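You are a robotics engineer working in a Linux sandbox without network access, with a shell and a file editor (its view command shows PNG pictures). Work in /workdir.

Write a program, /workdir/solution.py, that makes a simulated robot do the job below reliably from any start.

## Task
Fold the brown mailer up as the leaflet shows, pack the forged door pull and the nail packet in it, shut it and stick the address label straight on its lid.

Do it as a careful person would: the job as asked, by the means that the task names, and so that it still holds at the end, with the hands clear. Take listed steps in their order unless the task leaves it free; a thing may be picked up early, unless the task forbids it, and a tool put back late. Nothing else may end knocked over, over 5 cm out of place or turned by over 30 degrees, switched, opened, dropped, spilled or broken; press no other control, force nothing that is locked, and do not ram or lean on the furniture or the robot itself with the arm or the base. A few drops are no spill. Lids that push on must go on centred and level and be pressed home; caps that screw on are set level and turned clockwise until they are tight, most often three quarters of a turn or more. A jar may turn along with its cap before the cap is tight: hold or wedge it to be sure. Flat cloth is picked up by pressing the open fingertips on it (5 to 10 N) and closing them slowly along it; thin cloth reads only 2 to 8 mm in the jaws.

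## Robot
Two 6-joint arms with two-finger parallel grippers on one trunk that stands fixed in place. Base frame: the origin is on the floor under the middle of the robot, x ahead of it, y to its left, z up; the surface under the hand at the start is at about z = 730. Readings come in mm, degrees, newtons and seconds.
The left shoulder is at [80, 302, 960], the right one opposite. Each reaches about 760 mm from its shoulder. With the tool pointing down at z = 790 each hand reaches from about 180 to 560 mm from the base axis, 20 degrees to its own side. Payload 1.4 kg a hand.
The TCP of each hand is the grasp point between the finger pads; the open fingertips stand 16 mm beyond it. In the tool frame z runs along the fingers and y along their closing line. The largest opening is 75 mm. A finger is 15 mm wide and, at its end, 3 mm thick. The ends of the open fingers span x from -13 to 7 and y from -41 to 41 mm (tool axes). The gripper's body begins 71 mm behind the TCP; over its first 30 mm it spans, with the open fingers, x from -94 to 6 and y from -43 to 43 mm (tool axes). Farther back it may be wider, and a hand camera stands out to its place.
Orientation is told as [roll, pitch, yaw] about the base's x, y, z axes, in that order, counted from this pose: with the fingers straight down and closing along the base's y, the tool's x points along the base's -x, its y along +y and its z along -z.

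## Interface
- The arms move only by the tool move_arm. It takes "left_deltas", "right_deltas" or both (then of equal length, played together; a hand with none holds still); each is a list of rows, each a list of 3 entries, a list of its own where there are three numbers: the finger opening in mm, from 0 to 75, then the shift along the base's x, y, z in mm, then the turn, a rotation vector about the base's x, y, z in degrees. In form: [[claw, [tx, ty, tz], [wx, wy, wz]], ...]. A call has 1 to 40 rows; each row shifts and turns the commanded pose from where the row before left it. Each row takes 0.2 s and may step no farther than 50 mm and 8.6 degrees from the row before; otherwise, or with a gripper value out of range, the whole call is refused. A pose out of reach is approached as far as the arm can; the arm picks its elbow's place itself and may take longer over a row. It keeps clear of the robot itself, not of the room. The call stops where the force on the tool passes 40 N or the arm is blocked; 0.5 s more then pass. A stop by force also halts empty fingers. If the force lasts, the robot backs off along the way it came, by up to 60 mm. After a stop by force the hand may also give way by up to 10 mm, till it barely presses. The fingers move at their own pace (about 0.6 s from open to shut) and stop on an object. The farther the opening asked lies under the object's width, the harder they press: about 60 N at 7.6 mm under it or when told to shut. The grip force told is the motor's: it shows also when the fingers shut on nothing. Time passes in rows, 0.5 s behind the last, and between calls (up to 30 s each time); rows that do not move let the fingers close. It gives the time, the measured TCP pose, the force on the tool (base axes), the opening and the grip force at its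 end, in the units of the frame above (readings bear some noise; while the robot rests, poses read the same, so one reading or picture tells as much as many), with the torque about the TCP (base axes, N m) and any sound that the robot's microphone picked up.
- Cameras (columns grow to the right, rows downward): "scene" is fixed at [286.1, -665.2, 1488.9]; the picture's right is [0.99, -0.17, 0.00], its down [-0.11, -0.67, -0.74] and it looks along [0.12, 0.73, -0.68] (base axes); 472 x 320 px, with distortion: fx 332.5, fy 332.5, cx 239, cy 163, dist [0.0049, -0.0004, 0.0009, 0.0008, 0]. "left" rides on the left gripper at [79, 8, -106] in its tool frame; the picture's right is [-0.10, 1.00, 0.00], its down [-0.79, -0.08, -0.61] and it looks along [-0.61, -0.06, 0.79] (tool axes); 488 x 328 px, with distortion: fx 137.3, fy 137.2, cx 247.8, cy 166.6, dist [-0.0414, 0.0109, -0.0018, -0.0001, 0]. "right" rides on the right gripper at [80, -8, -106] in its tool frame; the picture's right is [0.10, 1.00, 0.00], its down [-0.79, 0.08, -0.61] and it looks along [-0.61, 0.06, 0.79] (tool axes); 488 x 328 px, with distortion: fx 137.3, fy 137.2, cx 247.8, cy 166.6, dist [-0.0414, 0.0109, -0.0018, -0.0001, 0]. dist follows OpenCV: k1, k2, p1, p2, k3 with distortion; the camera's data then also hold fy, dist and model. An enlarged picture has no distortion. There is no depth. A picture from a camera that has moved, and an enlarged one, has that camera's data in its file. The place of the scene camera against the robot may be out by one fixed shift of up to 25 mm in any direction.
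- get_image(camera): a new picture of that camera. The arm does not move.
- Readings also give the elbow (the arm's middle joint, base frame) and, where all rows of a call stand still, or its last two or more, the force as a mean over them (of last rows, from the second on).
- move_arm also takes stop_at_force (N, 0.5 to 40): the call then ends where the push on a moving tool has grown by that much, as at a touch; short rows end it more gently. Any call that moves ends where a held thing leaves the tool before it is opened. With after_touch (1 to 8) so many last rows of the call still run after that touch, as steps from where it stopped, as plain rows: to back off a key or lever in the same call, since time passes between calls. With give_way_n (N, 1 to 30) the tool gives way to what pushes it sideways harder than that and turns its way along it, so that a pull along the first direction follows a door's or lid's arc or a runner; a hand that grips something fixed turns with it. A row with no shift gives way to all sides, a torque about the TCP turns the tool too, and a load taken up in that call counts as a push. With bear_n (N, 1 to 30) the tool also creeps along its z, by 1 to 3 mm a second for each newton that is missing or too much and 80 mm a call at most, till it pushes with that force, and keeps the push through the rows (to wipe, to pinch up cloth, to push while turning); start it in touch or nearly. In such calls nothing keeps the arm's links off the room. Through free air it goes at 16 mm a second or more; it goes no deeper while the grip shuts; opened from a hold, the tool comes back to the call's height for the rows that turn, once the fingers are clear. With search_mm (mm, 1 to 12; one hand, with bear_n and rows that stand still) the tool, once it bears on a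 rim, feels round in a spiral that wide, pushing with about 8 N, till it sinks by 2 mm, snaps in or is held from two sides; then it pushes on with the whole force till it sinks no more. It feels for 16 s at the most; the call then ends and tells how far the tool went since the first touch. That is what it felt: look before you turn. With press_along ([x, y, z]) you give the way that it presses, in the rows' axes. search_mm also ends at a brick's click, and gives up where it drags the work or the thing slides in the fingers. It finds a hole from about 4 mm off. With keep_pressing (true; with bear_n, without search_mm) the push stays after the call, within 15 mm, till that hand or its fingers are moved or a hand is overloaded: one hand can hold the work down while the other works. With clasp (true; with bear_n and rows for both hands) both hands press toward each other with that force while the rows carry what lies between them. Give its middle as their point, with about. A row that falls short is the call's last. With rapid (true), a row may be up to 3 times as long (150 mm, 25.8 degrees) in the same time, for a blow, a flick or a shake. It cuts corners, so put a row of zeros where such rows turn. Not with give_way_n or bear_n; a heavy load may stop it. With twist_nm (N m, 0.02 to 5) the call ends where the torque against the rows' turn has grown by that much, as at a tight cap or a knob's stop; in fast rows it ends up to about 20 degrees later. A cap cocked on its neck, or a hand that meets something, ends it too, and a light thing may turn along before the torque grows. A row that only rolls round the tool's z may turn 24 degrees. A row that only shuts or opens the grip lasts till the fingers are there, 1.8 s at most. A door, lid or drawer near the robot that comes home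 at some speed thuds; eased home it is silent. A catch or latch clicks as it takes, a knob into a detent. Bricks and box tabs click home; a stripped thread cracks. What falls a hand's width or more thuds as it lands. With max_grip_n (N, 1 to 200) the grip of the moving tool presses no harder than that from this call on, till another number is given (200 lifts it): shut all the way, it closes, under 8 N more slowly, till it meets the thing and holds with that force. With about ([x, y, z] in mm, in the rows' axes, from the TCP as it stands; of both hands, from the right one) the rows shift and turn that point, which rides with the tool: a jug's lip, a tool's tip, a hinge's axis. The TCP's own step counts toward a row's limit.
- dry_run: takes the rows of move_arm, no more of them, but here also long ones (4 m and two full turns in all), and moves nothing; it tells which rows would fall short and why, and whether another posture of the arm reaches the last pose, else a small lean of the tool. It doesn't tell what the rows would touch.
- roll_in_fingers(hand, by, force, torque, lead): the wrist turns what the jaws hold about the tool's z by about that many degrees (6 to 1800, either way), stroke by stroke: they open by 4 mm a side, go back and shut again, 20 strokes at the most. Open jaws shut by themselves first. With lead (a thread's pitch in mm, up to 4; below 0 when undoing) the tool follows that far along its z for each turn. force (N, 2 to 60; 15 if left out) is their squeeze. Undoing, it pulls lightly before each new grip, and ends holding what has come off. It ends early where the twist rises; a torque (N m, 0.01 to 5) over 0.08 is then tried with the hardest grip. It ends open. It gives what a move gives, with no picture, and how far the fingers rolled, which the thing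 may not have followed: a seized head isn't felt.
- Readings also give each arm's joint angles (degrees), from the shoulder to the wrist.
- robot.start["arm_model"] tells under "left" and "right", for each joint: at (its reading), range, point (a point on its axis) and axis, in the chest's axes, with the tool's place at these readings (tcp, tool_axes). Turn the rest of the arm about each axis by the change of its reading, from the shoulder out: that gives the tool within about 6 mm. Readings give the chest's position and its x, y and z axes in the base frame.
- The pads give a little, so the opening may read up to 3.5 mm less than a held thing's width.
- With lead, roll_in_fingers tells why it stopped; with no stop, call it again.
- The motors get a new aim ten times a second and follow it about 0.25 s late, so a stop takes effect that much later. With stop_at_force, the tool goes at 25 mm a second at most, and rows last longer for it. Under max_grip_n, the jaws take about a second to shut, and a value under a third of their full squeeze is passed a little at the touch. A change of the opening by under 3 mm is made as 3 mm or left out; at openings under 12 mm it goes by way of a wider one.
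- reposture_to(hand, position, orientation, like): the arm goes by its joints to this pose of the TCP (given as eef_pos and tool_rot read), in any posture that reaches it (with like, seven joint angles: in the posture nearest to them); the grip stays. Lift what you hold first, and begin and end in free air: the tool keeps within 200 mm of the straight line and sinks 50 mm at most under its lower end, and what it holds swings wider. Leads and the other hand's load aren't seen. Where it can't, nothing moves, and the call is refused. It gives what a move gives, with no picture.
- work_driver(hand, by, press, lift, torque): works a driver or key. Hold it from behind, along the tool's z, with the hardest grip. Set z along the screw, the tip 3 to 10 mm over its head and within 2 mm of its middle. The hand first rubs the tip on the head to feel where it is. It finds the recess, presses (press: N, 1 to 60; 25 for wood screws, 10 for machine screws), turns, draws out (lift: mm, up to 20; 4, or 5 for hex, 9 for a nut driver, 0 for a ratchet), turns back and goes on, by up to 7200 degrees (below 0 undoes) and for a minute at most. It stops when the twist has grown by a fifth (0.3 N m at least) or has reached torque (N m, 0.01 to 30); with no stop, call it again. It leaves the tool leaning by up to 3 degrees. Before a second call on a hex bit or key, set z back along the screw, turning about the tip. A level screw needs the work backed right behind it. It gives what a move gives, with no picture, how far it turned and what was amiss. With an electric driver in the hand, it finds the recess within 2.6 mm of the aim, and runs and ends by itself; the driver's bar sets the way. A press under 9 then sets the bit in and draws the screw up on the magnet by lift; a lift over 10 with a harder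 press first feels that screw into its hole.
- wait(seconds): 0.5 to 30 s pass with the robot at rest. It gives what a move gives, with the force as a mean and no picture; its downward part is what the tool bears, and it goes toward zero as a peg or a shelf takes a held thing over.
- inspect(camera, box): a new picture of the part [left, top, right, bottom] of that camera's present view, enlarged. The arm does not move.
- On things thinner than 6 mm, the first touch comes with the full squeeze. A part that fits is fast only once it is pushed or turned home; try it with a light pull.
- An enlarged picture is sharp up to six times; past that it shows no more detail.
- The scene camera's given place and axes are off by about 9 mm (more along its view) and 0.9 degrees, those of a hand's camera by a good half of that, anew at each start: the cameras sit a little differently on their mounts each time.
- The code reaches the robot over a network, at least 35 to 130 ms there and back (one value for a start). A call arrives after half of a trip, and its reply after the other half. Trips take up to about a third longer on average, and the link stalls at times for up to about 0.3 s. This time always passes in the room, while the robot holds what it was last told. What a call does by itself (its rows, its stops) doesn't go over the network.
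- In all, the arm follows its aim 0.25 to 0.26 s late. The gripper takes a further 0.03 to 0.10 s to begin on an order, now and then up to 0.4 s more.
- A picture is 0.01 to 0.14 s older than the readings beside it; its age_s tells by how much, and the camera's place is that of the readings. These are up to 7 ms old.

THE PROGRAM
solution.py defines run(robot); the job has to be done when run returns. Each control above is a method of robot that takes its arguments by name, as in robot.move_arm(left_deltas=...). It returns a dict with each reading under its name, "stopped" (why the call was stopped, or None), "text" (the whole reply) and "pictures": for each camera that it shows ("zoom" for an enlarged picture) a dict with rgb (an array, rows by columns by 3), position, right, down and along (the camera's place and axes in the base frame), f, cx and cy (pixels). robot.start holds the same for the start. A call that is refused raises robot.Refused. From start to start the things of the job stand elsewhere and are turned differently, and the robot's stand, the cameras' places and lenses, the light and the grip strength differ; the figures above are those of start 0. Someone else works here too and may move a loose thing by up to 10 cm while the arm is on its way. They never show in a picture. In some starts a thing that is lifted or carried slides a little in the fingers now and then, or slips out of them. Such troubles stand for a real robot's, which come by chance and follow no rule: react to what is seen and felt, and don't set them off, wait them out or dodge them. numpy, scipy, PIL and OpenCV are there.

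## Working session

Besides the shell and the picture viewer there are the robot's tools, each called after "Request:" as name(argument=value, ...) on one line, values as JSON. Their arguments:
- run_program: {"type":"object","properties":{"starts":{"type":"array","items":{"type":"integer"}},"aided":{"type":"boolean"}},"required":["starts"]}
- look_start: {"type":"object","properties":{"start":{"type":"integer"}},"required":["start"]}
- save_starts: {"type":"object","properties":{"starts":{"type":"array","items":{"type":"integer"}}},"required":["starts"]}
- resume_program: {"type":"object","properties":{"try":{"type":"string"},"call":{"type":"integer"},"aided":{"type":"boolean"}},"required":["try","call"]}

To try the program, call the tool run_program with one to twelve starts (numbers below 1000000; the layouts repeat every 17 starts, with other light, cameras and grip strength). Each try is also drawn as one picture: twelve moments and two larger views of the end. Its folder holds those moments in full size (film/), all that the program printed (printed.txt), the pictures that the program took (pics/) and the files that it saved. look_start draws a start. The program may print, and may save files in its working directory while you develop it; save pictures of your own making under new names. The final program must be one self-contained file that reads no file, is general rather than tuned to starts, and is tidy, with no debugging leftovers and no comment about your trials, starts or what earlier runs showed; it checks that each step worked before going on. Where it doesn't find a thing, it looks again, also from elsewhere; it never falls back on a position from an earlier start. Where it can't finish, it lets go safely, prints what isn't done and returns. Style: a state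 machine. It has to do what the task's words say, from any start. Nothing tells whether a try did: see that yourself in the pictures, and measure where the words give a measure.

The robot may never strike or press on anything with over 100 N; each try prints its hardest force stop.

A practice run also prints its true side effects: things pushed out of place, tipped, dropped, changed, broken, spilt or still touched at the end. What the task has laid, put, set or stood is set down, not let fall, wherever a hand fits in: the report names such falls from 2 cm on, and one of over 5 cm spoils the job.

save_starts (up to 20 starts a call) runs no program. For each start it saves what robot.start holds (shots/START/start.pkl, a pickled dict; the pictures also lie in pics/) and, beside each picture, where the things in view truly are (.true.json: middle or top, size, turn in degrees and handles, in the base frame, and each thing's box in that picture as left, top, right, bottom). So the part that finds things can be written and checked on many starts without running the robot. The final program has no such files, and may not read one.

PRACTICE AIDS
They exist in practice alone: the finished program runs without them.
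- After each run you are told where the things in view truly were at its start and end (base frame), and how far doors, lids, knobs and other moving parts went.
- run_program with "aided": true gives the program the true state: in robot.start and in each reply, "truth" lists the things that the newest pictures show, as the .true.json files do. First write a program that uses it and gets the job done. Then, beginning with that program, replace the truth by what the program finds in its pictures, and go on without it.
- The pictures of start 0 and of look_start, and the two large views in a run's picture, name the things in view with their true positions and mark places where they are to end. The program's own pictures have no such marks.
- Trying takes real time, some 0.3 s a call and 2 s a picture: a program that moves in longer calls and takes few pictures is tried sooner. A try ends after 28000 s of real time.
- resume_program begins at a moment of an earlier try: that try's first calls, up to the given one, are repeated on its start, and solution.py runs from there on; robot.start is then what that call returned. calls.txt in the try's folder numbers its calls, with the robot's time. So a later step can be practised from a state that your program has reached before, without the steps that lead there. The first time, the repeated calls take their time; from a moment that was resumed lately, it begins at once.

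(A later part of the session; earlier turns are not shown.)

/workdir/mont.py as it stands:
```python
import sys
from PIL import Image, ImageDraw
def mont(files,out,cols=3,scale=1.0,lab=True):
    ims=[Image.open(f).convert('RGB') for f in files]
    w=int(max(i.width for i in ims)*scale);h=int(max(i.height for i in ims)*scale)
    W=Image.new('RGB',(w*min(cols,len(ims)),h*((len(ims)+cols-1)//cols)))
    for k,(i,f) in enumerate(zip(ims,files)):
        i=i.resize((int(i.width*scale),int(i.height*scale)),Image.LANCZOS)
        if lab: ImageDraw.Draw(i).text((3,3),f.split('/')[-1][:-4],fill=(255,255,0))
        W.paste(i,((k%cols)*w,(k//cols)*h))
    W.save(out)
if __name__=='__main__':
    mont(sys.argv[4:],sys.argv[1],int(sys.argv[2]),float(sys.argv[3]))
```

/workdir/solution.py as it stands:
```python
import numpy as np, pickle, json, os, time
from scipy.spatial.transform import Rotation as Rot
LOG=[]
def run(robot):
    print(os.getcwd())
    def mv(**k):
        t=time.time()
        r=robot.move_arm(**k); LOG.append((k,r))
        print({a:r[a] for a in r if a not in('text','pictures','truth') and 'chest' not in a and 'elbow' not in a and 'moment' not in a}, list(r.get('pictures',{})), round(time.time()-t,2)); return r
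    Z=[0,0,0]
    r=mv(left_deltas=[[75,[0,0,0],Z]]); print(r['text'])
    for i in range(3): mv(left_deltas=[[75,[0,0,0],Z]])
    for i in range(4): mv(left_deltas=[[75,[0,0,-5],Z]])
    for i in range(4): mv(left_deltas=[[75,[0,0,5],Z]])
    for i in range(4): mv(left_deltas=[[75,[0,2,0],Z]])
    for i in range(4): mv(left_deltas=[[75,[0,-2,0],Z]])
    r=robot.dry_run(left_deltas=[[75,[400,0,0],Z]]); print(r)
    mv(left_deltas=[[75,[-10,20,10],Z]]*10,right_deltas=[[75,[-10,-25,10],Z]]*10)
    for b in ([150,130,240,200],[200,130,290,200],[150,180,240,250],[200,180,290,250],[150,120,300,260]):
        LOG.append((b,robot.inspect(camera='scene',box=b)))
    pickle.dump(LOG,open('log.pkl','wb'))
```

View /workdir/v/m.png

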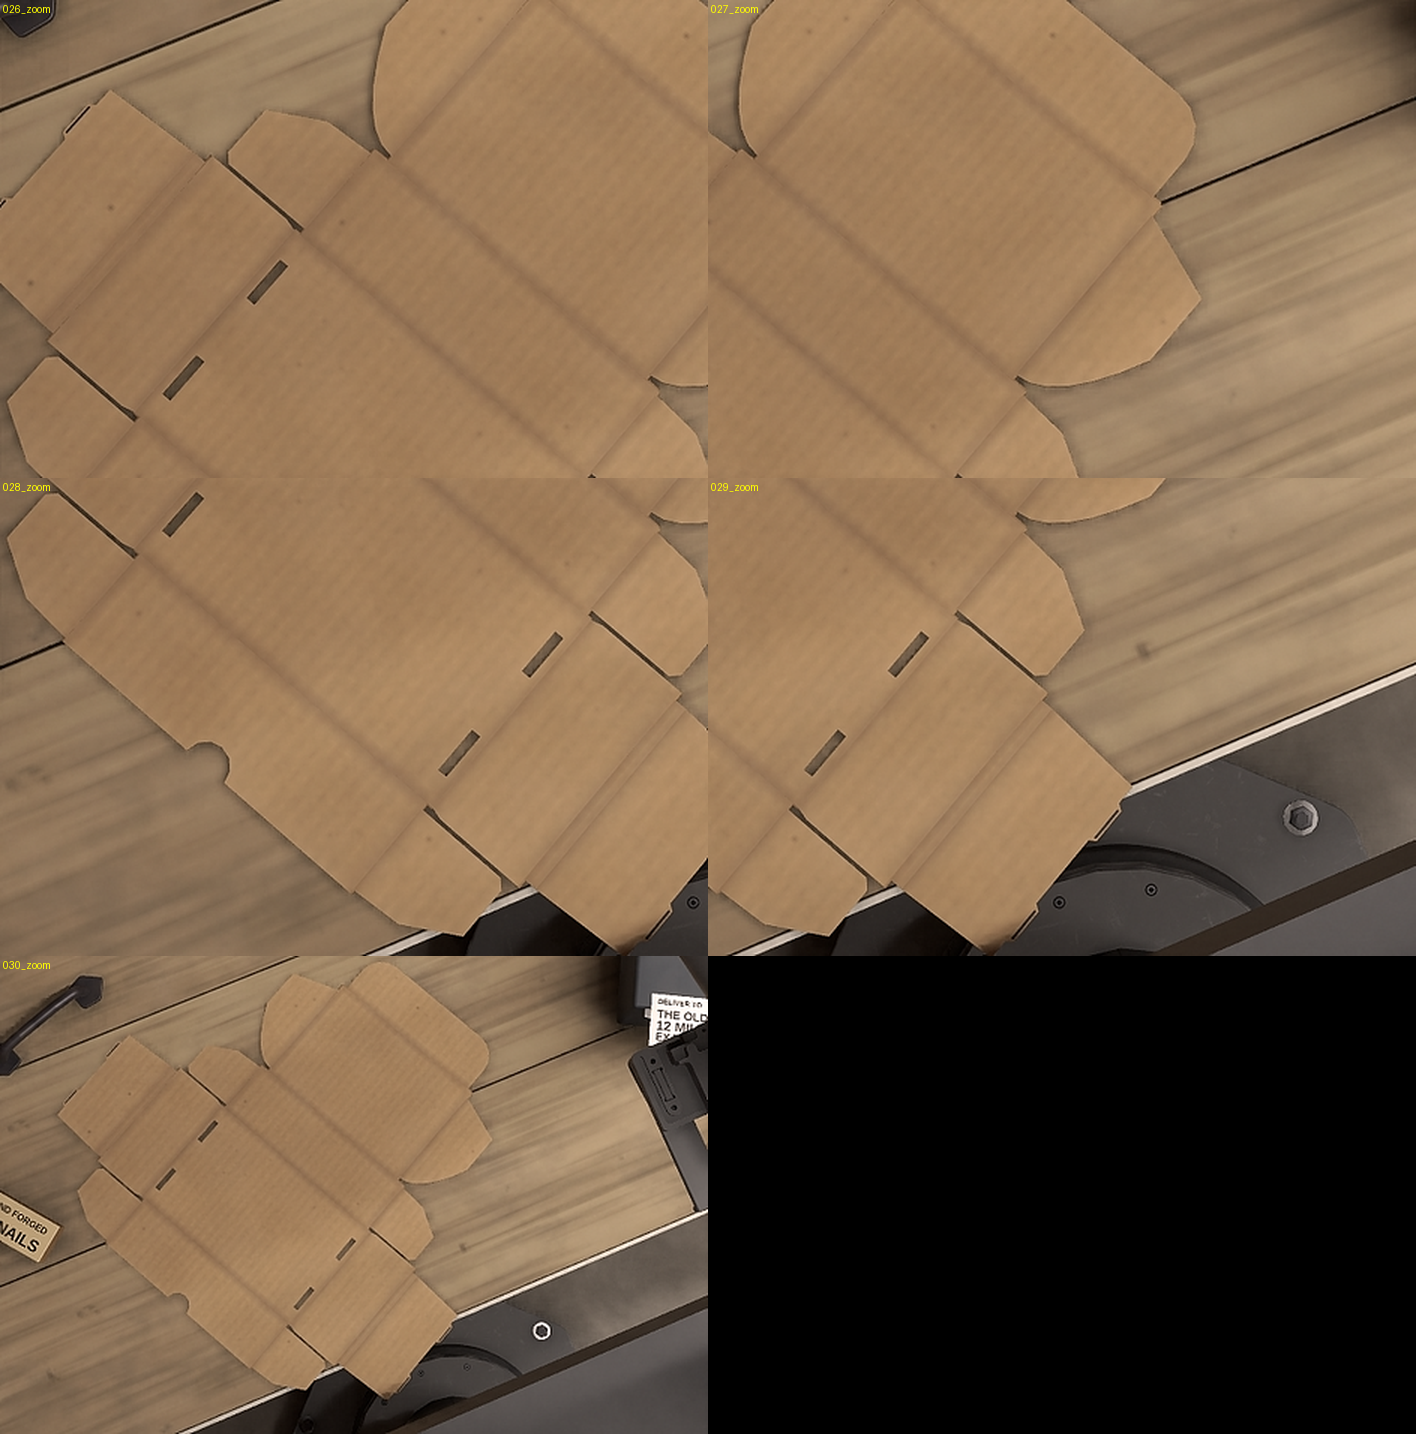

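```bash
cd /workdir; cat > rect.py <<'E'
import pickle,numpy as np,cv2
L=pickle.load(open('/workdir/runs/003_start15/log.pkl','rb'))
Z=[r['pictures']['zoom'] for k,r in L if 'zoom' in r.get('pictures',{})]
def proj(p,X):
    d=X-p['position']; z=d@p['along']
    return np.stack([p['cx']+p['f']*(d@p['right'])/z,p['cy']+p['f']*(d@p['down'])/z],-1)
def back(p,uv,z0):
    uv=np.array(uv,float); d=p['along']+np.outer((uv[:,0]-p['cx'])/p['f'],p['right'])+np.outer((uv[:,1]-p['cy'])/p['f'],p['down'])
    return p['position']+d*((z0-p['position'][2])/d[:,2])[:,None]
# slot centres in picture 030 (in montage px /1.5)
S=np.array([[208,1131-956],[166,1179-956],[346,1249-956],[304,1298-956]])/1.5
W=back(Z[4],S,732.6); print(W)
o=W.mean(0); ex=(W[2]+W[3]-W[0]-W[1]); print(np.linalg.norm(ex)/2); ex/=np.linalg.norm(ex); ey=np.cross([0,0,1],ex)
if ey@(W[0]-W[1])<0: print('flip'); ex=-ex; ey=-ey
print(o,np.degrees(np.arctan2(ex[1],ex[0])))
s=4
xs=np.arange(-210,210,1/s); ys=np.arange(270,-120,-1/s)
G=o+xs[None,:,None]*ex+ys[:,None,None]*ey
out=np.zeros(G.shape,np.uint8)
for p in [Z[4]]+Z[:4]:
    uv=proj(p,G).astype(np.float32); im=cv2.remap(p['rgb'],uv[...,0],uv[...,1],cv2.INTER_CUBIC)
    ok=(uv[...,0]>1)&(uv[...,0]<470)&(uv[...,1]>1)&(uv[...,1]<317); out[ok]=im[ok]
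out=out[...,::-1].copy()
cv2.imwrite('v/rect_raw.png',out)
for x in range(-200,201,20):
    cv2.line(out,((x+210)*s,0),((x+210)*s,out.shape[0]),(255,200,0),1); cv2.putText(out,str(x),((x+210)*s+2,14),0,.5,(255,255,255),1)
for y in range(-100,261,20):
    cv2.line(out,(0,(270-y)*s),(out.shape[1],(270-y)*s),(255,200,0),1); cv2.putText(out,str(y),(2,(270-y)*s-2),0,.5,(255,255,255),1)
cv2.imwrite('v/m.png',out)
E
python3 rect.py
```

```text
[[459.33791039 104.81261595 732.6       ]
 [432.86746209 156.29312178 732.6       ]
 [310.96025067  28.05370479 732.6       ]
 [284.86063104  79.58617617 732.6       ]]
166.87984867061988
[372.00656355  92.18640467 732.6       ] -152.62518883229723
```

View /workdir/v/m.png

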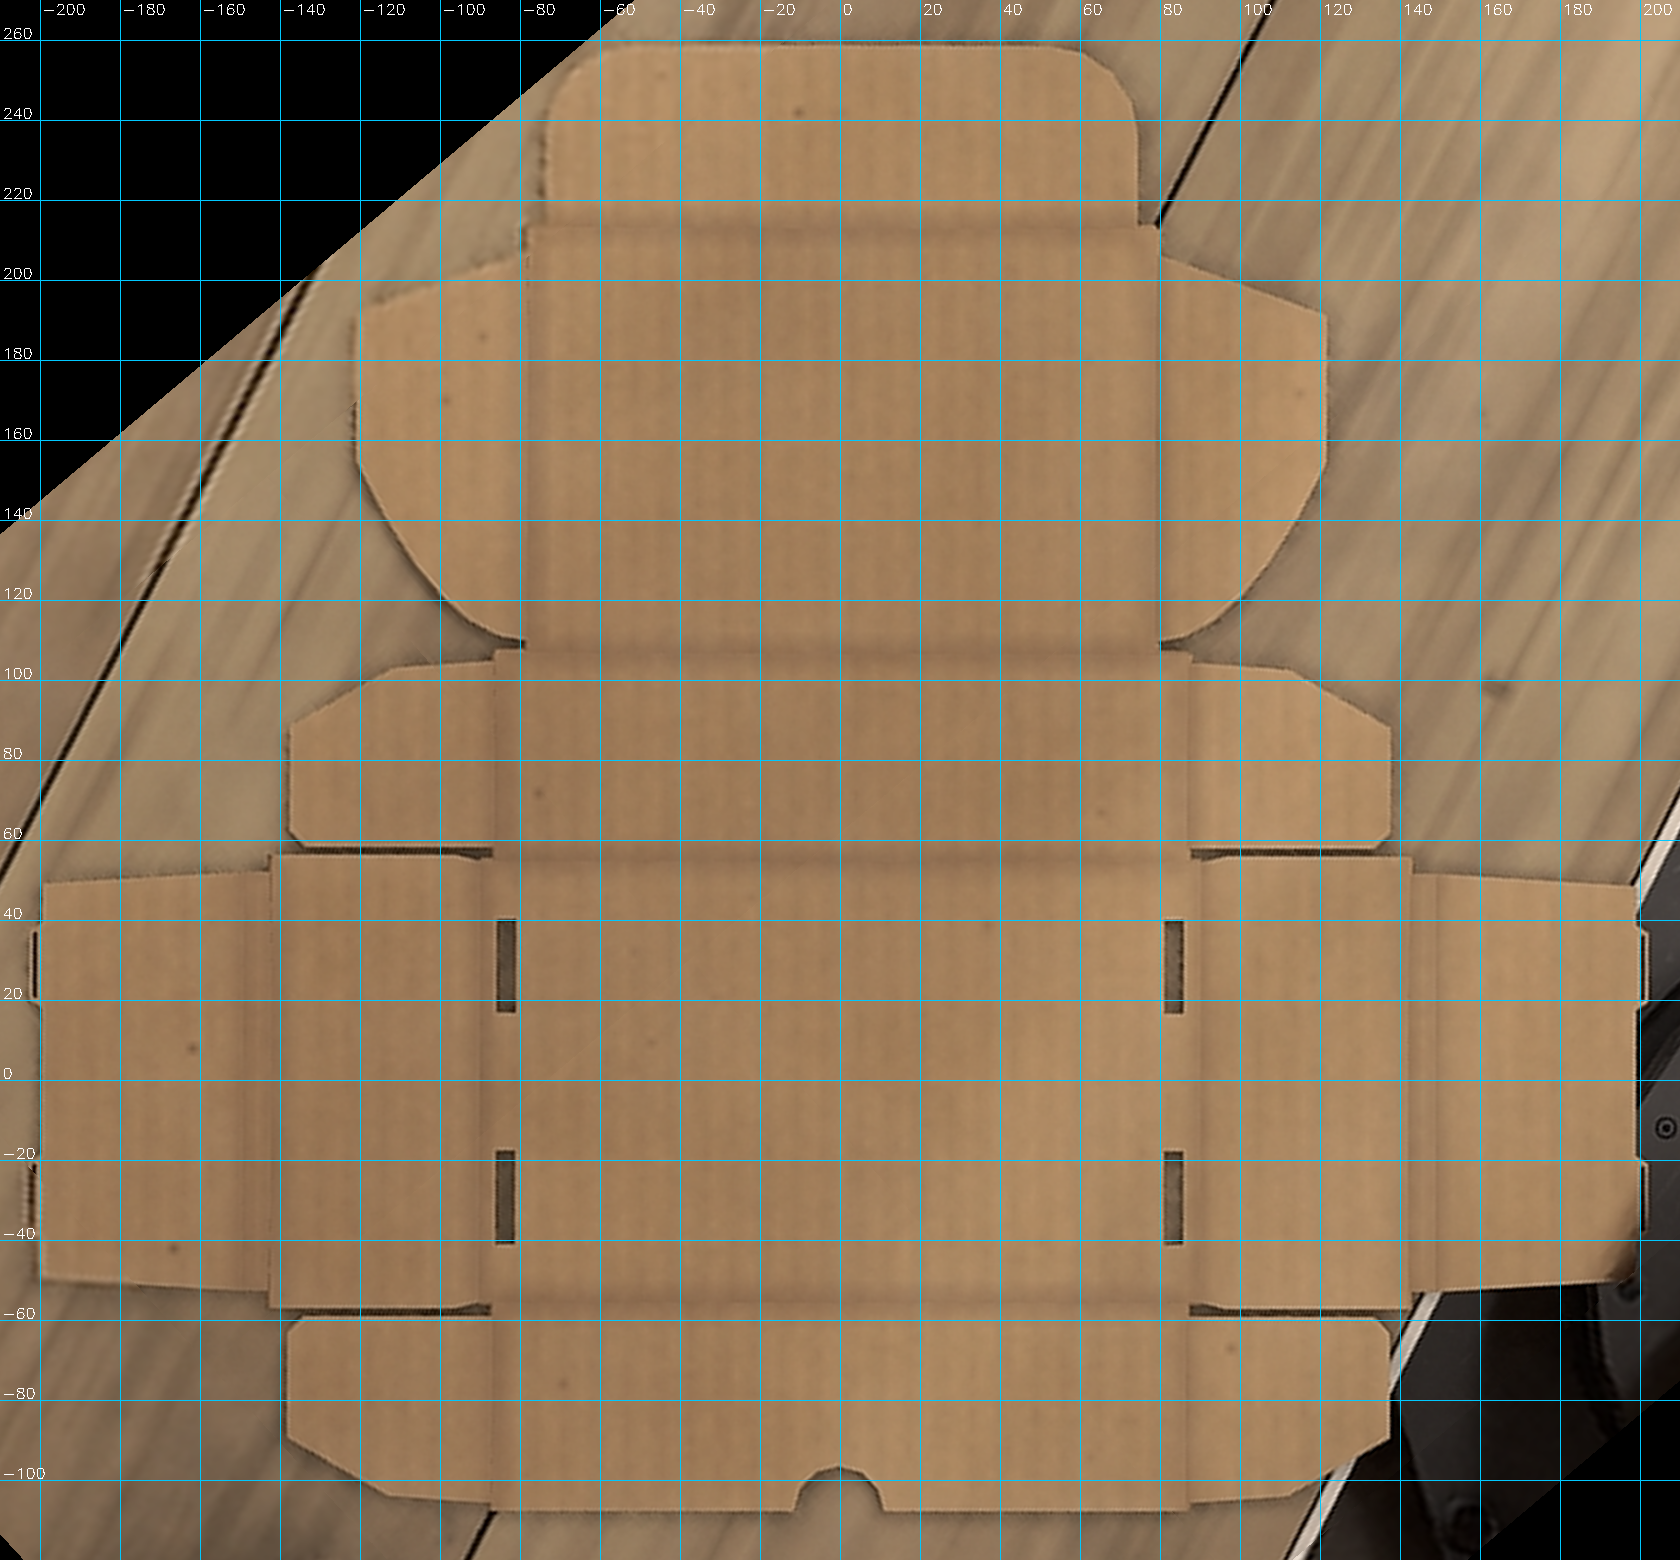

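```bash
cd /workdir; mkdir -p dev
cat > dev/base.py <<'E'
import numpy as np, pickle, time
import cv2
from scipy.spatial.transform import Rotation as Rot
np.set_printoptions(precision=1,suppress=True,linewidth=200)
DOWN=np.diag([-1.,1.,-1.])
def rv(v): return Rot.from_rotvec(np.asarray(v,float),degrees=True).as_matrix()
def tov(R): return Rot.from_matrix(R).as_rotvec(degrees=True)
def Rx(a): return rv([a,0,0])
def Ry(a): return rv([0,a,0])
def Rz(a): return rv([0,0,a])
def rpy(a): return Rot.from_euler('xyz',a,degrees=True).as_matrix()@DOWN
def torpy(R): return Rot.from_matrix(R@DOWN).as_euler('xyz',degrees=True)
LOG=[]
class Bot:
    def __init__(s,robot):
        s.robot=robot; s.last=robot.start; s.cmd={}; s.claw={}
        for h in('left','right'):
            s.cmd[h]=s.pose(h); s.claw[h]=min(75.,round(s.last[h+'_gripper_width']))
        s.truth={}; s.note(robot.start)
    def note(s,r):
        for t in r.get('truth',[]): s.truth[t['name'].replace('brown mailer ','')]=t
    def pose(s,h): return np.array(s.last[h+'_eef_pos'],float),rpy(s.last[h+'_tool_rot'])
    def force(s,h): return np.array(s.last[h+'_wrist_force'])
    def path(s,paths,speed=30,turn=7,**kw):
        """paths: hand -> list of (p,R,claw) (None keeps)"""
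        n=max(len(v) for v in paths.values()); rows={h:[] for h in paths}; ends={h:[] for h in paths}
        cur={h:(s.cmd[h][0],s.cmd[h][1],s.claw[h]) for h in paths}
        for i in range(n):
            nx={}
            for h,v in paths.items():
                w=tuple(v[min(i,len(v)-1)])+(None,)*3
                nx[h]=tuple(c if a is None else a for a,c in zip(w[:3],cur[h]))
            k=max(1,int(np.ceil(max(max(np.linalg.norm(nx[h][0]-cur[h][0])/speed,np.linalg.norm(tov(nx[h][1]@cur[h][1].T))/turn) for h in paths)-1e-6)))
            for h in paths:
                dp=(np.array(nx[h][0],float)-cur[h][0])/k; dw=tov(nx[h][1]@cur[h][1].T)/k
                for j in range(k):
                    rows[h].append([float(nx[h][2]),dp.tolist(),dw.tolist()]); ends[h].append((cur[h][0]+dp*(j+1),rv(dw*(j+1))@cur[h][1]))
                cur[h]=(np.array(nx[h][0],float),nx[h][1],nx[h][2])
        N=len(next(iter(rows.values())))
        for a in range(0,N,40):
            r=s.robot.move_arm(**{h+'_deltas':v[a:a+40] for h,v in rows.items()},**kw); s.last=r; s.note(r)
            for h in paths: s.cmd[h]=ends[h][min(a+40,N)-1]; s.claw[h]=rows[h][min(a+40,N)-1][0]
            LOG.append(('move',dict(s.cmd),r))
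            odd=[k for k in r if 'reach' in k or 'sound' in k or 'heard' in k]
            for k in odd: print('  !',k,r[k])
            if r['stopped'] or any('reach' in k for k in odd):
                print('  stopped',r['stopped'])
                for h in paths: s.cmd[h]=s.pose(h)
                break
        return r
    def go(s,h,p=None,R=None,claw=None,**kw): return s.path({h:[(p,R,claw)]},**kw)
    def rel(s,h,d,**kw): return s.go(h,s.cmd[h][0]+d,**kw)
    def pic(s,cam,box=None,tag=''):
        r=s.robot.get_image(camera=cam) if box is None else s.robot.inspect(camera=cam,box=[int(round(b)) for b in box])
        s.note(r); p=r['pictures'][cam if box is None else 'zoom']
        LOG.append(('pic',cam,tag,p,s.last if 'pictures' not in s.last or not s.last['pictures'] else {k:v for k,v in s.last.items() if k!='pictures'},r.get('truth')))
        return p
    def zoom_at(s,cam,X,half,tag=''):
        p=s.robot.start['pictures']['scene'] if cam=='scene' else s.campic(cam)
        uv=proj(p,np.array(X,float)); d=np.linalg.norm(np.array(X)-p['position']); w=max(40,p['f']*half/d); H,W=p['rgb'].shape[:2]
        w=min(w,W/2); hh=w*H/W
        u=np.clip(uv[0],w,W-w); v=np.clip(uv[1],hh,H-hh)
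        return s.pic(cam,[u-w,v-hh,u+w,v+hh],tag)
    def campic(s,h):
        if not hasattr(s,'cam0'): s.cam0={}
        if h not in s.cam0:
            st=s.robot.start; s.cam0[h]=(st['pictures'][h] if h in st.get('pictures',{}) else None)
            if s.cam0[h] is None: s.cam0[h]=(s.pic(h),s.pose(h))
            else: s.cam0[h]=(s.cam0[h],(np.array(st[h+'_eef_pos']),rpy(st[h+'_tool_rot'])))
        c,(p0,R0)=s.cam0[h]; p,R=s.pose(h); D=R@R0.T; c=dict(c)
        c['position']=p+D@(c['position']-p0)
        for k in('right','down','along'): c[k]=D@c[k]
        return c
    def show(s,h,tag=''):
        p,R=s.pose(h); print(f"{s.last['t']:.0f}s {tag} {h[0]} p{p} e{p-s.cmd[h][0]} w{tov(R@s.cmd[h][1].T)} F{s.force(h)} g{s.last[h+'_gripper_width']}")
    def angles(s):
        print('   ang',{''.join(w[0] for w in n.split()):t['now'] for n,t in s.truth.items() if 'now' in t and abs(t['now'])>0.5}, s.truth['brown mailer']['centre'],s.truth['brown mailer']['yaw'],s.truth['brown mailer']['tilt'])
def proj(p,X):
    d=X-p['position']; z=d@p['along']; x=(d@p['right'])/z; y=(d@p['down'])/z
    if 'dist' in p:
        k1,k2,p1,p2,k3=p['dist']; r2=x*x+y*y; g=1+r2*(k1+r2*(k2+r2*k3))
        x,y=x*g+2*p1*x*y+p2*(r2+2*x*x),y*g+p1*(r2+2*y*y)+2*p2*x*y
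    return np.stack([p['cx']+p['f']*x,p['cy']+p.get('fy',p['f'])*y],-1)
def run(robot):
    b=Bot(robot)
    try: exp(b)
    finally: pickle.dump(LOG,open('log.pkl','wb'))
E
cat > dev/e1.py <<'E'
def exp(b):
    # left gripper seen by the right camera from several sides
    b.path({'left':[([400,130,860],DOWN,75)],'right':[([330,-200,900],DOWN,75)]})
    Rr=Rx(40)@Rz(90)@DOWN
    b.go('right',[400,-120,900],Rr)
    b.show('right')
    for yaw,claw in((0,75),(0,0),(-90,0),(-90,75),(-45,40),(45,40)):
        b.go('left',R=Rz(yaw)@DOWN,claw=claw); b.go('left')
        p,R=b.pose('left'); b.show('left')
        b.zoom_at('right',p+R@[-10,0,-70],200,tag=f'{yaw},{claw}')
        b.zoom_at('right',p+R@[0,0,-10],60,tag=f'{yaw},{claw}')
E
cat dev/base.py dev/e1.py > solution.py
```

```text
(no output)
```

Request:
run_program(starts=[1])

```text
start 1: the program ran to its end; ended at 23 s after 26 calls; force stops 0; side effects: none; picture: runs/004_start1/film.png
truly, at the start (base frame, mm): brown mailer middle [318.0, 23.0, 731.0], turned -88.0 degrees; forged door pull middle [439.0, 331.0, 744.0], turned 76.0 degrees; brown mailer inside top [322.0, 23.0, 733.0], turned -88.0 degrees; nail packet middle [279.0, 331.0, 739.0], turned -167.0 degrees; address label middle [395.0, -313.0, 805.0], turned -60.0 degrees; brown mailer front wall middle [238.0, 21.0, 731.0], turned to 0.0 degrees (shut 90.0, open 0.0); brown mailer right front ear middle [243.0, -88.0, 731.0], turned to -0.0 degrees (shut 90.0, open 0.0); brown mailer right outer wall middle [321.0, -91.0, 731.0], turned to -0.0 degrees (shut 90.0, open 0.0); brown mailer right wall top middle [322.0, -119.0, 731.0], turned to 0.0 degrees (shut 90.0, open 0.0); brown mailer right inner wall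 middle [323.0, -148.0, 731.0], turned to 0.0 degrees (shut 90.0, open 0.0); brown mailer right back ear middle [399.0, -82.0, 731.0], turned to 0.0 degrees (shut 90.0, open 0.0); brown mailer back wall middle [397.0, 26.0, 731.0], turned to -0.0 degrees (shut 90.0, open 0.0); brown mailer left inner wall middle [312.0, 194.0, 731.0], turned to 0.0 degrees (shut 90.0, open 0.0); brown mailer left front ear middle [236.0, 129.0, 731.0], turned to -0.0 degrees (shut 90.0, open 0.0); brown mailer left wall top middle [313.0, 166.0, 731.0], turned to 0.0 degrees (shut 90.0, open 0.0); brown mailer left outer wall middle [314.0, 137.0, 731.0], turned to -0.0 degrees (shut 90.0, open 0.0)
truly, at the end (base frame, mm): brown mailer middle [318.0, 23.0, 731.0], turned -88.0 degrees; forged door pull middle [439.0, 331.0, 744.0], turned 76.0 degrees; brown mailer inside top [322.0, 23.0, 733.0], turned -88.0 degrees; nail packet middle [279.0, 331.0, 739.0], turned -167.0 degrees; address label middle [395.0, -313.0, 805.0], turned -60.0 degrees; brown mailer left back ear middle [392.0, 134.0, 731.0], turned to 0.0 degrees (shut 90.0, open 0.0); brown mailer left lid wing middle [473.0, 124.0, 731.0], turned to 0.0 degrees (shut 90.0, open 0.0); brown mailer left outer wall middle [314.0, 137.0, 731.0], turned to -0.0 degrees (shut 90.0, open 0.0); brown mailer left wall top middle [313.0, 166.0, 731.0], turned to 0.0 degrees (shut 90.0, open 0.0); brown mailer back wall middle [397.0, 26.0, 731.0], turned to -0.0 degrees (shut 90.0, open 0.0); brown mailer left inner wall middle [312.0, 194.0, 731.0], turned to 0.0 degrees (shut 90.0, open 0.0); brown mailer right back ear middle [399.0, -82.0, 731.0], turned to 0.0 degrees (shut 90.0, open 0.0); brown mailer lid middle [475.0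, 29.0, 731.0], turned to -0.0 degrees (shut 90.0, open 0.0); brown mailer right wall top middle [322.0, -119.0, 731.0], turned to 0.0 degrees (shut 90.0, open 0.0); brown mailer right inner wall middle [323.0, -148.0, 731.0], turned to 0.0 degrees (shut 90.0, open 0.0); brown mailer right outer wall middle [321.0, -91.0, 731.0], turned to -0.0 degrees (shut 90.0, open 0.0)
truly, parts that move: brown mailer front wall turns from 90 (shut) to 0 (open) degrees: 0 at the start, 0 to 0 on the way, 0 at the end; brown mailer right front ear turns from 90 (shut) to 0 (open) degrees: -0 at the start, -0 to -0 on the way, -0 at the end; brown mailer right outer wall turns from 90 (shut) to 0 (open) degrees: -0 at the start, -0 to -0 on the way, -0 at the end; brown mailer right wall top turns from 90 (shut) to 0 (open) degrees: 0 at the start, 0 to 0 on the way, 0 at the end; brown mailer right inner wall turns from 90 (shut) to 0 (open) degrees: 0 at the start, 0 to 0 on the way, 0 at the end; brown mailer right back ear turns from 90 (shut) to 0 (open) degrees: 0 at the start, 0 to 0 on the way, 0 at the end; brown mailer back wall turns from 90 (shut) to 0 (open) degrees: -0 at the start, -0 to -0 on the way, -0 at the end; brown mailer left inner wall turns from 90 (shut) to 0 (open) degrees: 0 at the start, 0 to 0 on the way, 0 at the end
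5s  r p[ 401.3 -121.9  900.3] e[ 1.3 -1.9  0.3] w[-0.8  0.  -1.7] F[-5.4 -0.1 -1.9] g75.0
7s  l p[398.2 129.7 860.1] e[-1.8 -0.3  0.1] w[ 0.1  0.2 -0.5] F[ 1.3 -0.6  1.2] g75.0
9s  l p[398.6 130.1 859.9] e[-1.4  0.1 -0.1] w[ 0.1  0.2 -0.4] F[-5.4  2.8  0.6] g0.0
13s  l p[398.3 130.5 858.8] e[-1.7  0.5 -1.2] w[0.3 0.5 0.6] F[-2.3  2.2 -0.9] g0.0
16s  l p[398.3 130.3 858.9] e[-1.7  0.3 -1.1] w[0.3 0.5 0.5] F[ 2.8 -1.8 -0.8] g74.4
18s  l p[401.4 129.2 860.8] e[ 1.4 -0.8  0.8] w[-0.3 -0.4 -0.5] F[-2.9 -0.1  1.7] g40.3
23s  l p[398.1 129.5 858.2] e[-1.9 -0.5 -1.8] w[ 0.2  0.4 -0.7] F[ 0.5 -0.5 -1.4] g40.3
```

```bash
cd /workdir; R=runs/004_start1; python3 mont.py v/m.png 4 1 $R/pics/*zoom.png
```

```text
(no output)
```

View /workdir/v/m.png

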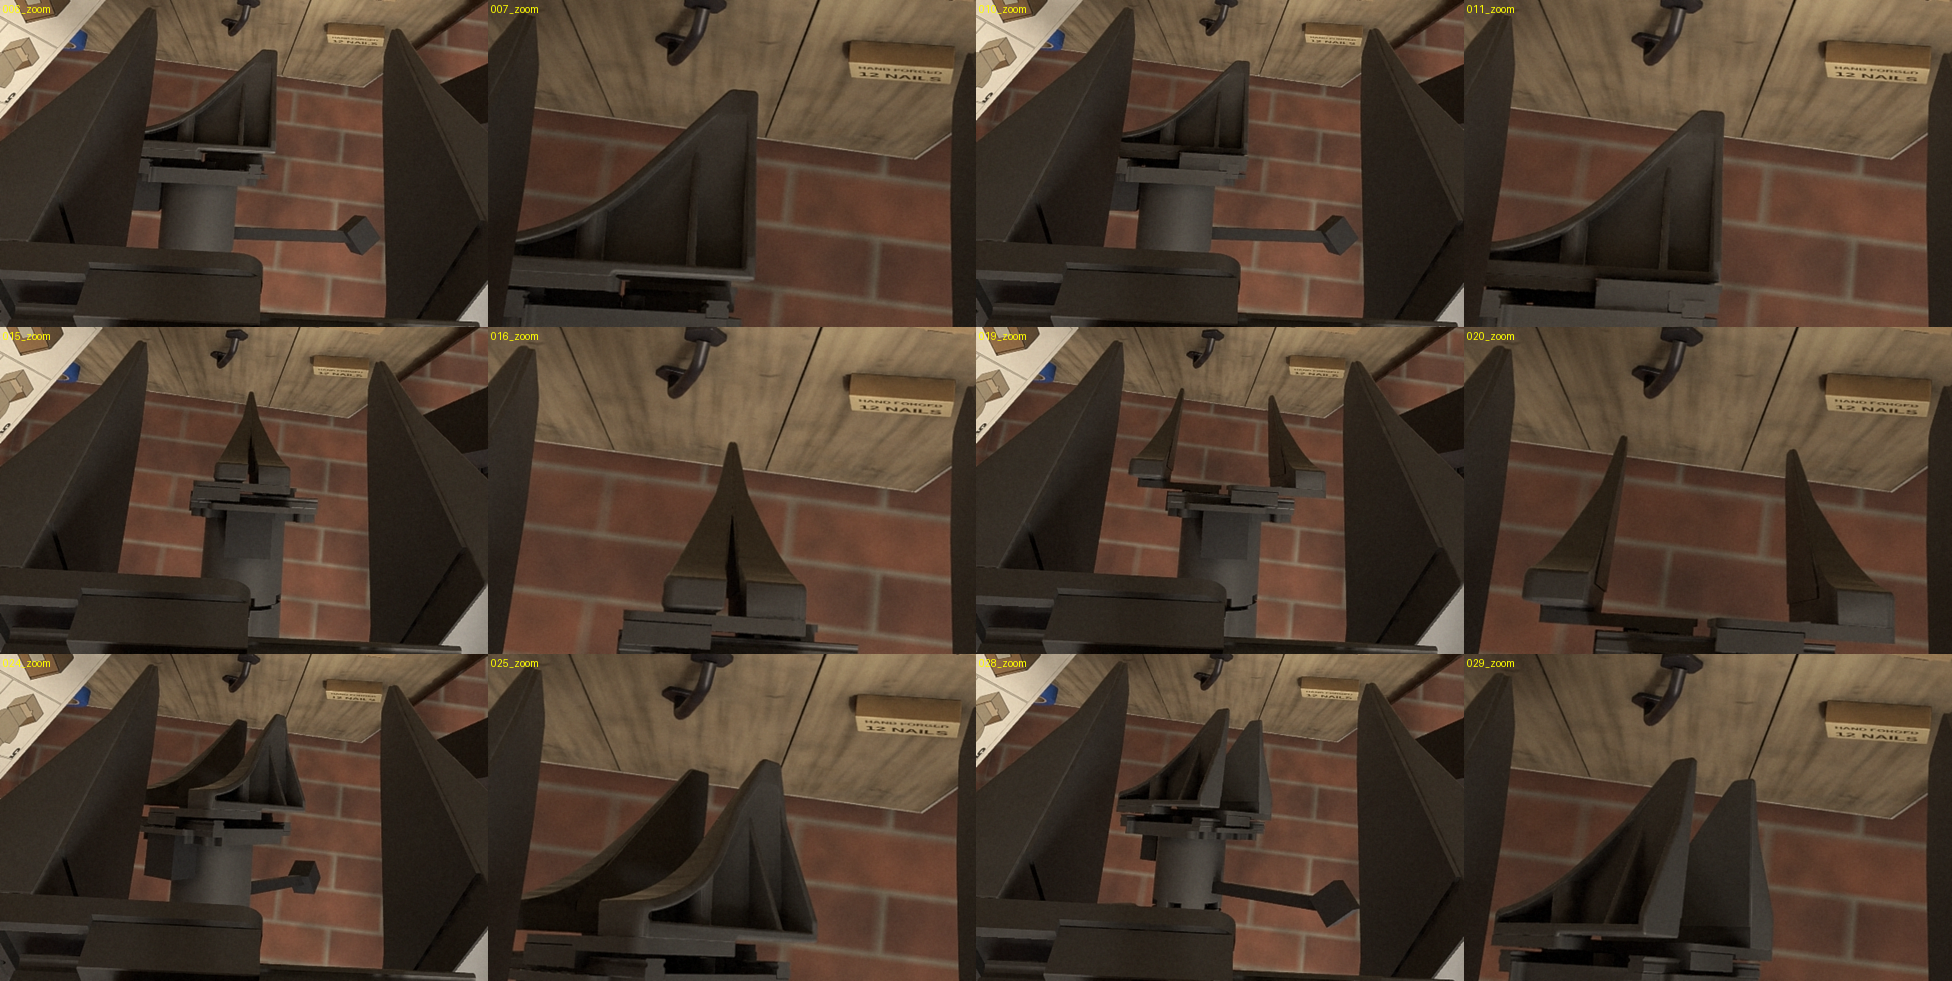

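```bash
cd /workdir; cat > dev/t1.py <<'E'
exec(open('/workdir/dev/base.py').read())
L=pickle.load(open('/workdir/runs/004_start1/log.pkl','rb'))
P=[l for l in L if l[0]=='pic']
outs=[]
for i,ax,off in ((2,0,0),(4,1,-3),(6,1,-3)):
    s=4; us=np.arange(-115,100,1/s) if ax==0 else np.arange(-75,75,1/s); vs=np.arange(-150,30,1/s)
    out=np.zeros((len(vs),len(us),3),np.uint8)
    for j in (i,i+1):
        p=P[j][3]; r=P[j][4]; o=np.array(r['left_eef_pos']); R=rpy(r['left_tool_rot'])
        G=o+us[None,:,None]*R[:,ax]+vs[:,None,None]*R[:,2]+off*R[:,1-ax]
        uv=proj(p,G).astype(np.float32); im=cv2.remap(p['rgb'],uv[...,0],uv[...,1],cv2.INTER_CUBIC)
        ok=(uv[...,0]>1)&(uv[...,0]<486)&(uv[...,1]>1)&(uv[...,1]<325); out[ok]=im[ok]
    out=np.clip(out[...,::-1]*2.0,0,255).astype(np.uint8)
    for x in range(-100,101,20):
        cv2.line(out,(int((x-us[0])*s),0),(int((x-us[0])*s),out.shape[0]),(255,200,0),1); cv2.putText(out,str(x),(int((x-us[0])*s)+2,14),0,.5,(255,255,255),1)
    for y in range(-140,30,20):
        cv2.line(out,(0,int((y-vs[0])*s)),(out.shape[1],int((y-vs[0])*s)),(255,200,0),1); cv2.putText(out,str(y),(2,int((y-vs[0])*s)-2),0,.5,(255,255,255),1)
    outs.append(out)
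cv2.imwrite('/workdir/v/m.png',np.hstack(outs))
E
python3 dev/t1.py
```

```text
(no output)
```

View /workdir/v/m.png

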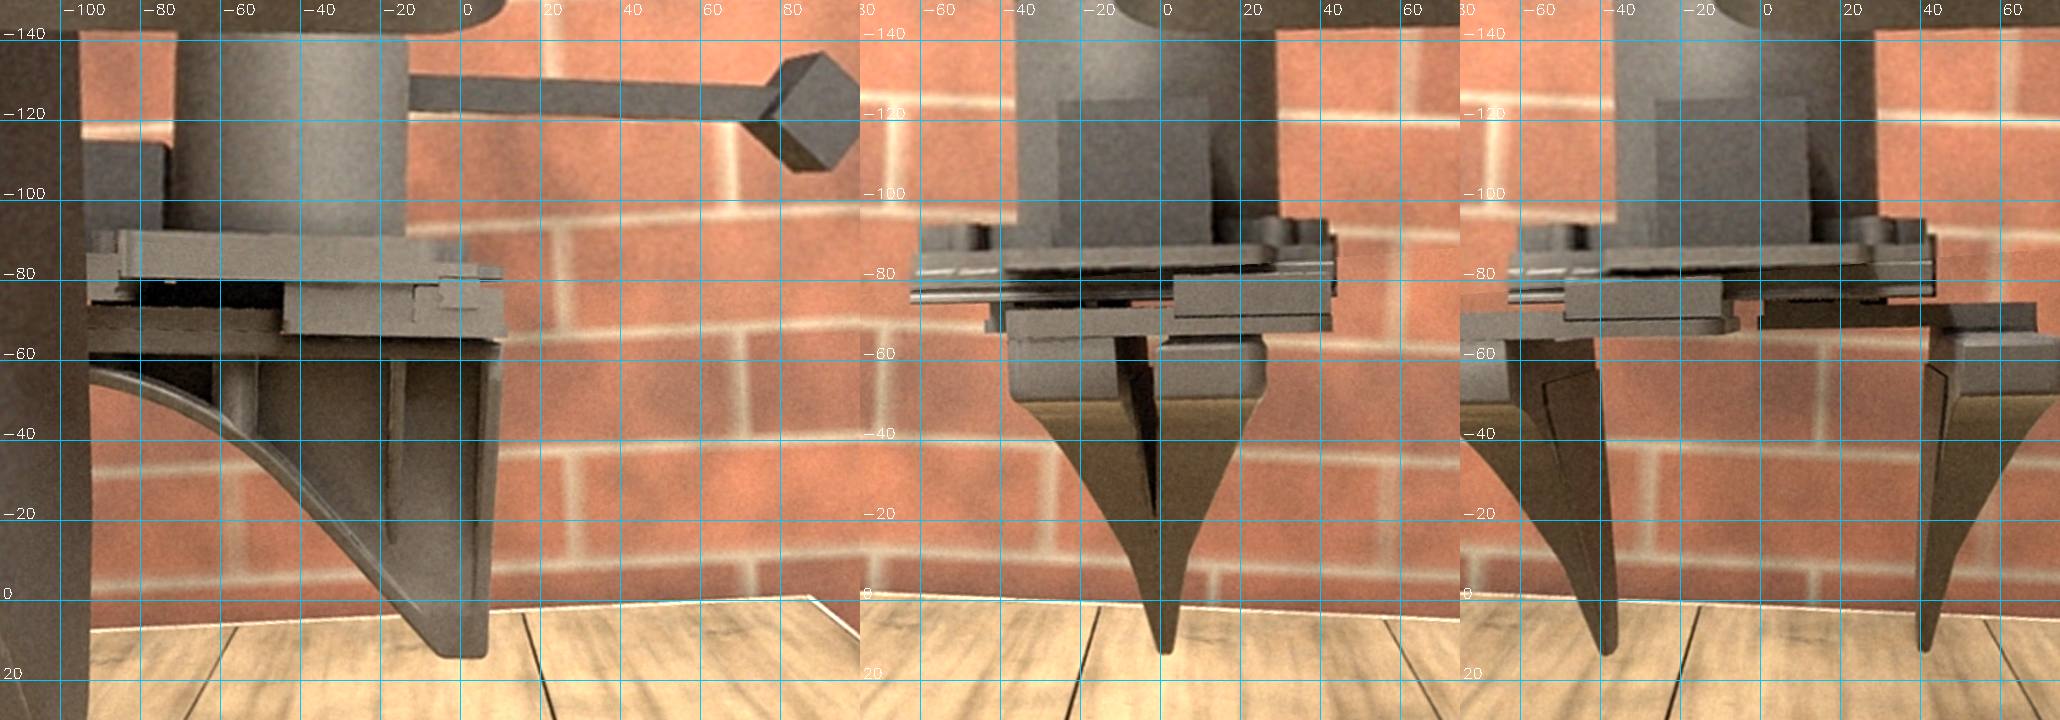

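```bash
cd /workdir
cat > dev/kin.py <<'E'
class Kin:
    def __init__(s,start,h):
        m=start['arm_model'][h]; k=[0,1,3,4,5,6]; s.k=k
        C=np.array(start['chest axes']).T; c=np.array(start['chest position'])
        s.q0=np.array(m['at'])[k]; s.rng=np.array(m['range'])[k]
        s.pt=np.array(m['point'])[k]@C.T+c; s.ax=np.array(m['axis'])[k]@C.T; s.ax/=np.linalg.norm(s.ax,axis=1)[:,None]
        s.p0=C@np.array(m['tcp'])+c; U,_,V=np.linalg.svd(C@np.array(m['tool_axes']).T); s.R0=U@V
    def fk(s,q,jac=False):
        R=np.eye(3); t=np.zeros(3); A=[];P=[]
        for i in range(6):
            A.append(R@s.ax[i]); P.append(R@s.pt[i]+t)
            D=cv2.Rodrigues(s.ax[i]*np.radians(q[i]-s.q0[i]))[0]; t=t+R@(s.pt[i]-D@s.pt[i]); R=R@D
        p=R@s.p0+t
        if jac: return p,R@s.R0,np.array(A),np.array(P)
        return p,R@s.R0
    def ik(s,p,R,q=None):
        q=np.array(s.q0 if q is None else q,float)
        for it in range(40):
            a,B,A,P=s.fk(q,True); e=np.r_[p-a,200*cv2.Rodrigues(R@B.T)[0].ravel()]
            if np.abs(e).max()<0.05: break
            J=np.vstack([np.cross(A,a-P).T,200*A.T]); d=np.degrees(np.linalg.solve(J.T@J+25*np.eye(6),J.T@e))
            q=q+d*min(1,25/np.abs(d).max())
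        return q,np.abs(e).max(),np.minimum(q-s.rng[:,0],s.rng[:,1]-q).min()
E
cat > dev/e2.py <<'E'
def exp(b):
    rg=np.random.default_rng(1); c=np.array(b.truth['brown mailer']['centre'])
    for h,o,sg in(('left','right',1),('right','left',-1)):
        b.go(o,[300,-sg*380,920],DOWN); K=Kin(b.robot.start,h); n=0; R0=DOWN
        while n<24:
            p=c+[rg.uniform(-30,110),sg*rg.uniform(-60,130),rg.uniform(50,90)]
            R=rv([rg.uniform(-35,35),rg.uniform(-30,30),0])@Rz(-sg*rg.uniform(-50,110))@DOWN
            q,e,m=K.ik(p,R)
            if e>1 or m<8 or np.linalg.norm(tov(R@R0.T))>80: continue
            R0=R; b.go(h,p,R,75,speed=45,turn=8.5); b.go(h); b.pic(h,tag='full'); b.pic(h,[110,15,386,200],tag='z'); n+=1
        b.go(h,[300,sg*380,920],DOWN)
E
cat dev/base.py dev/kin.py dev/e2.py > solution.py
```

```text
(no output)
```

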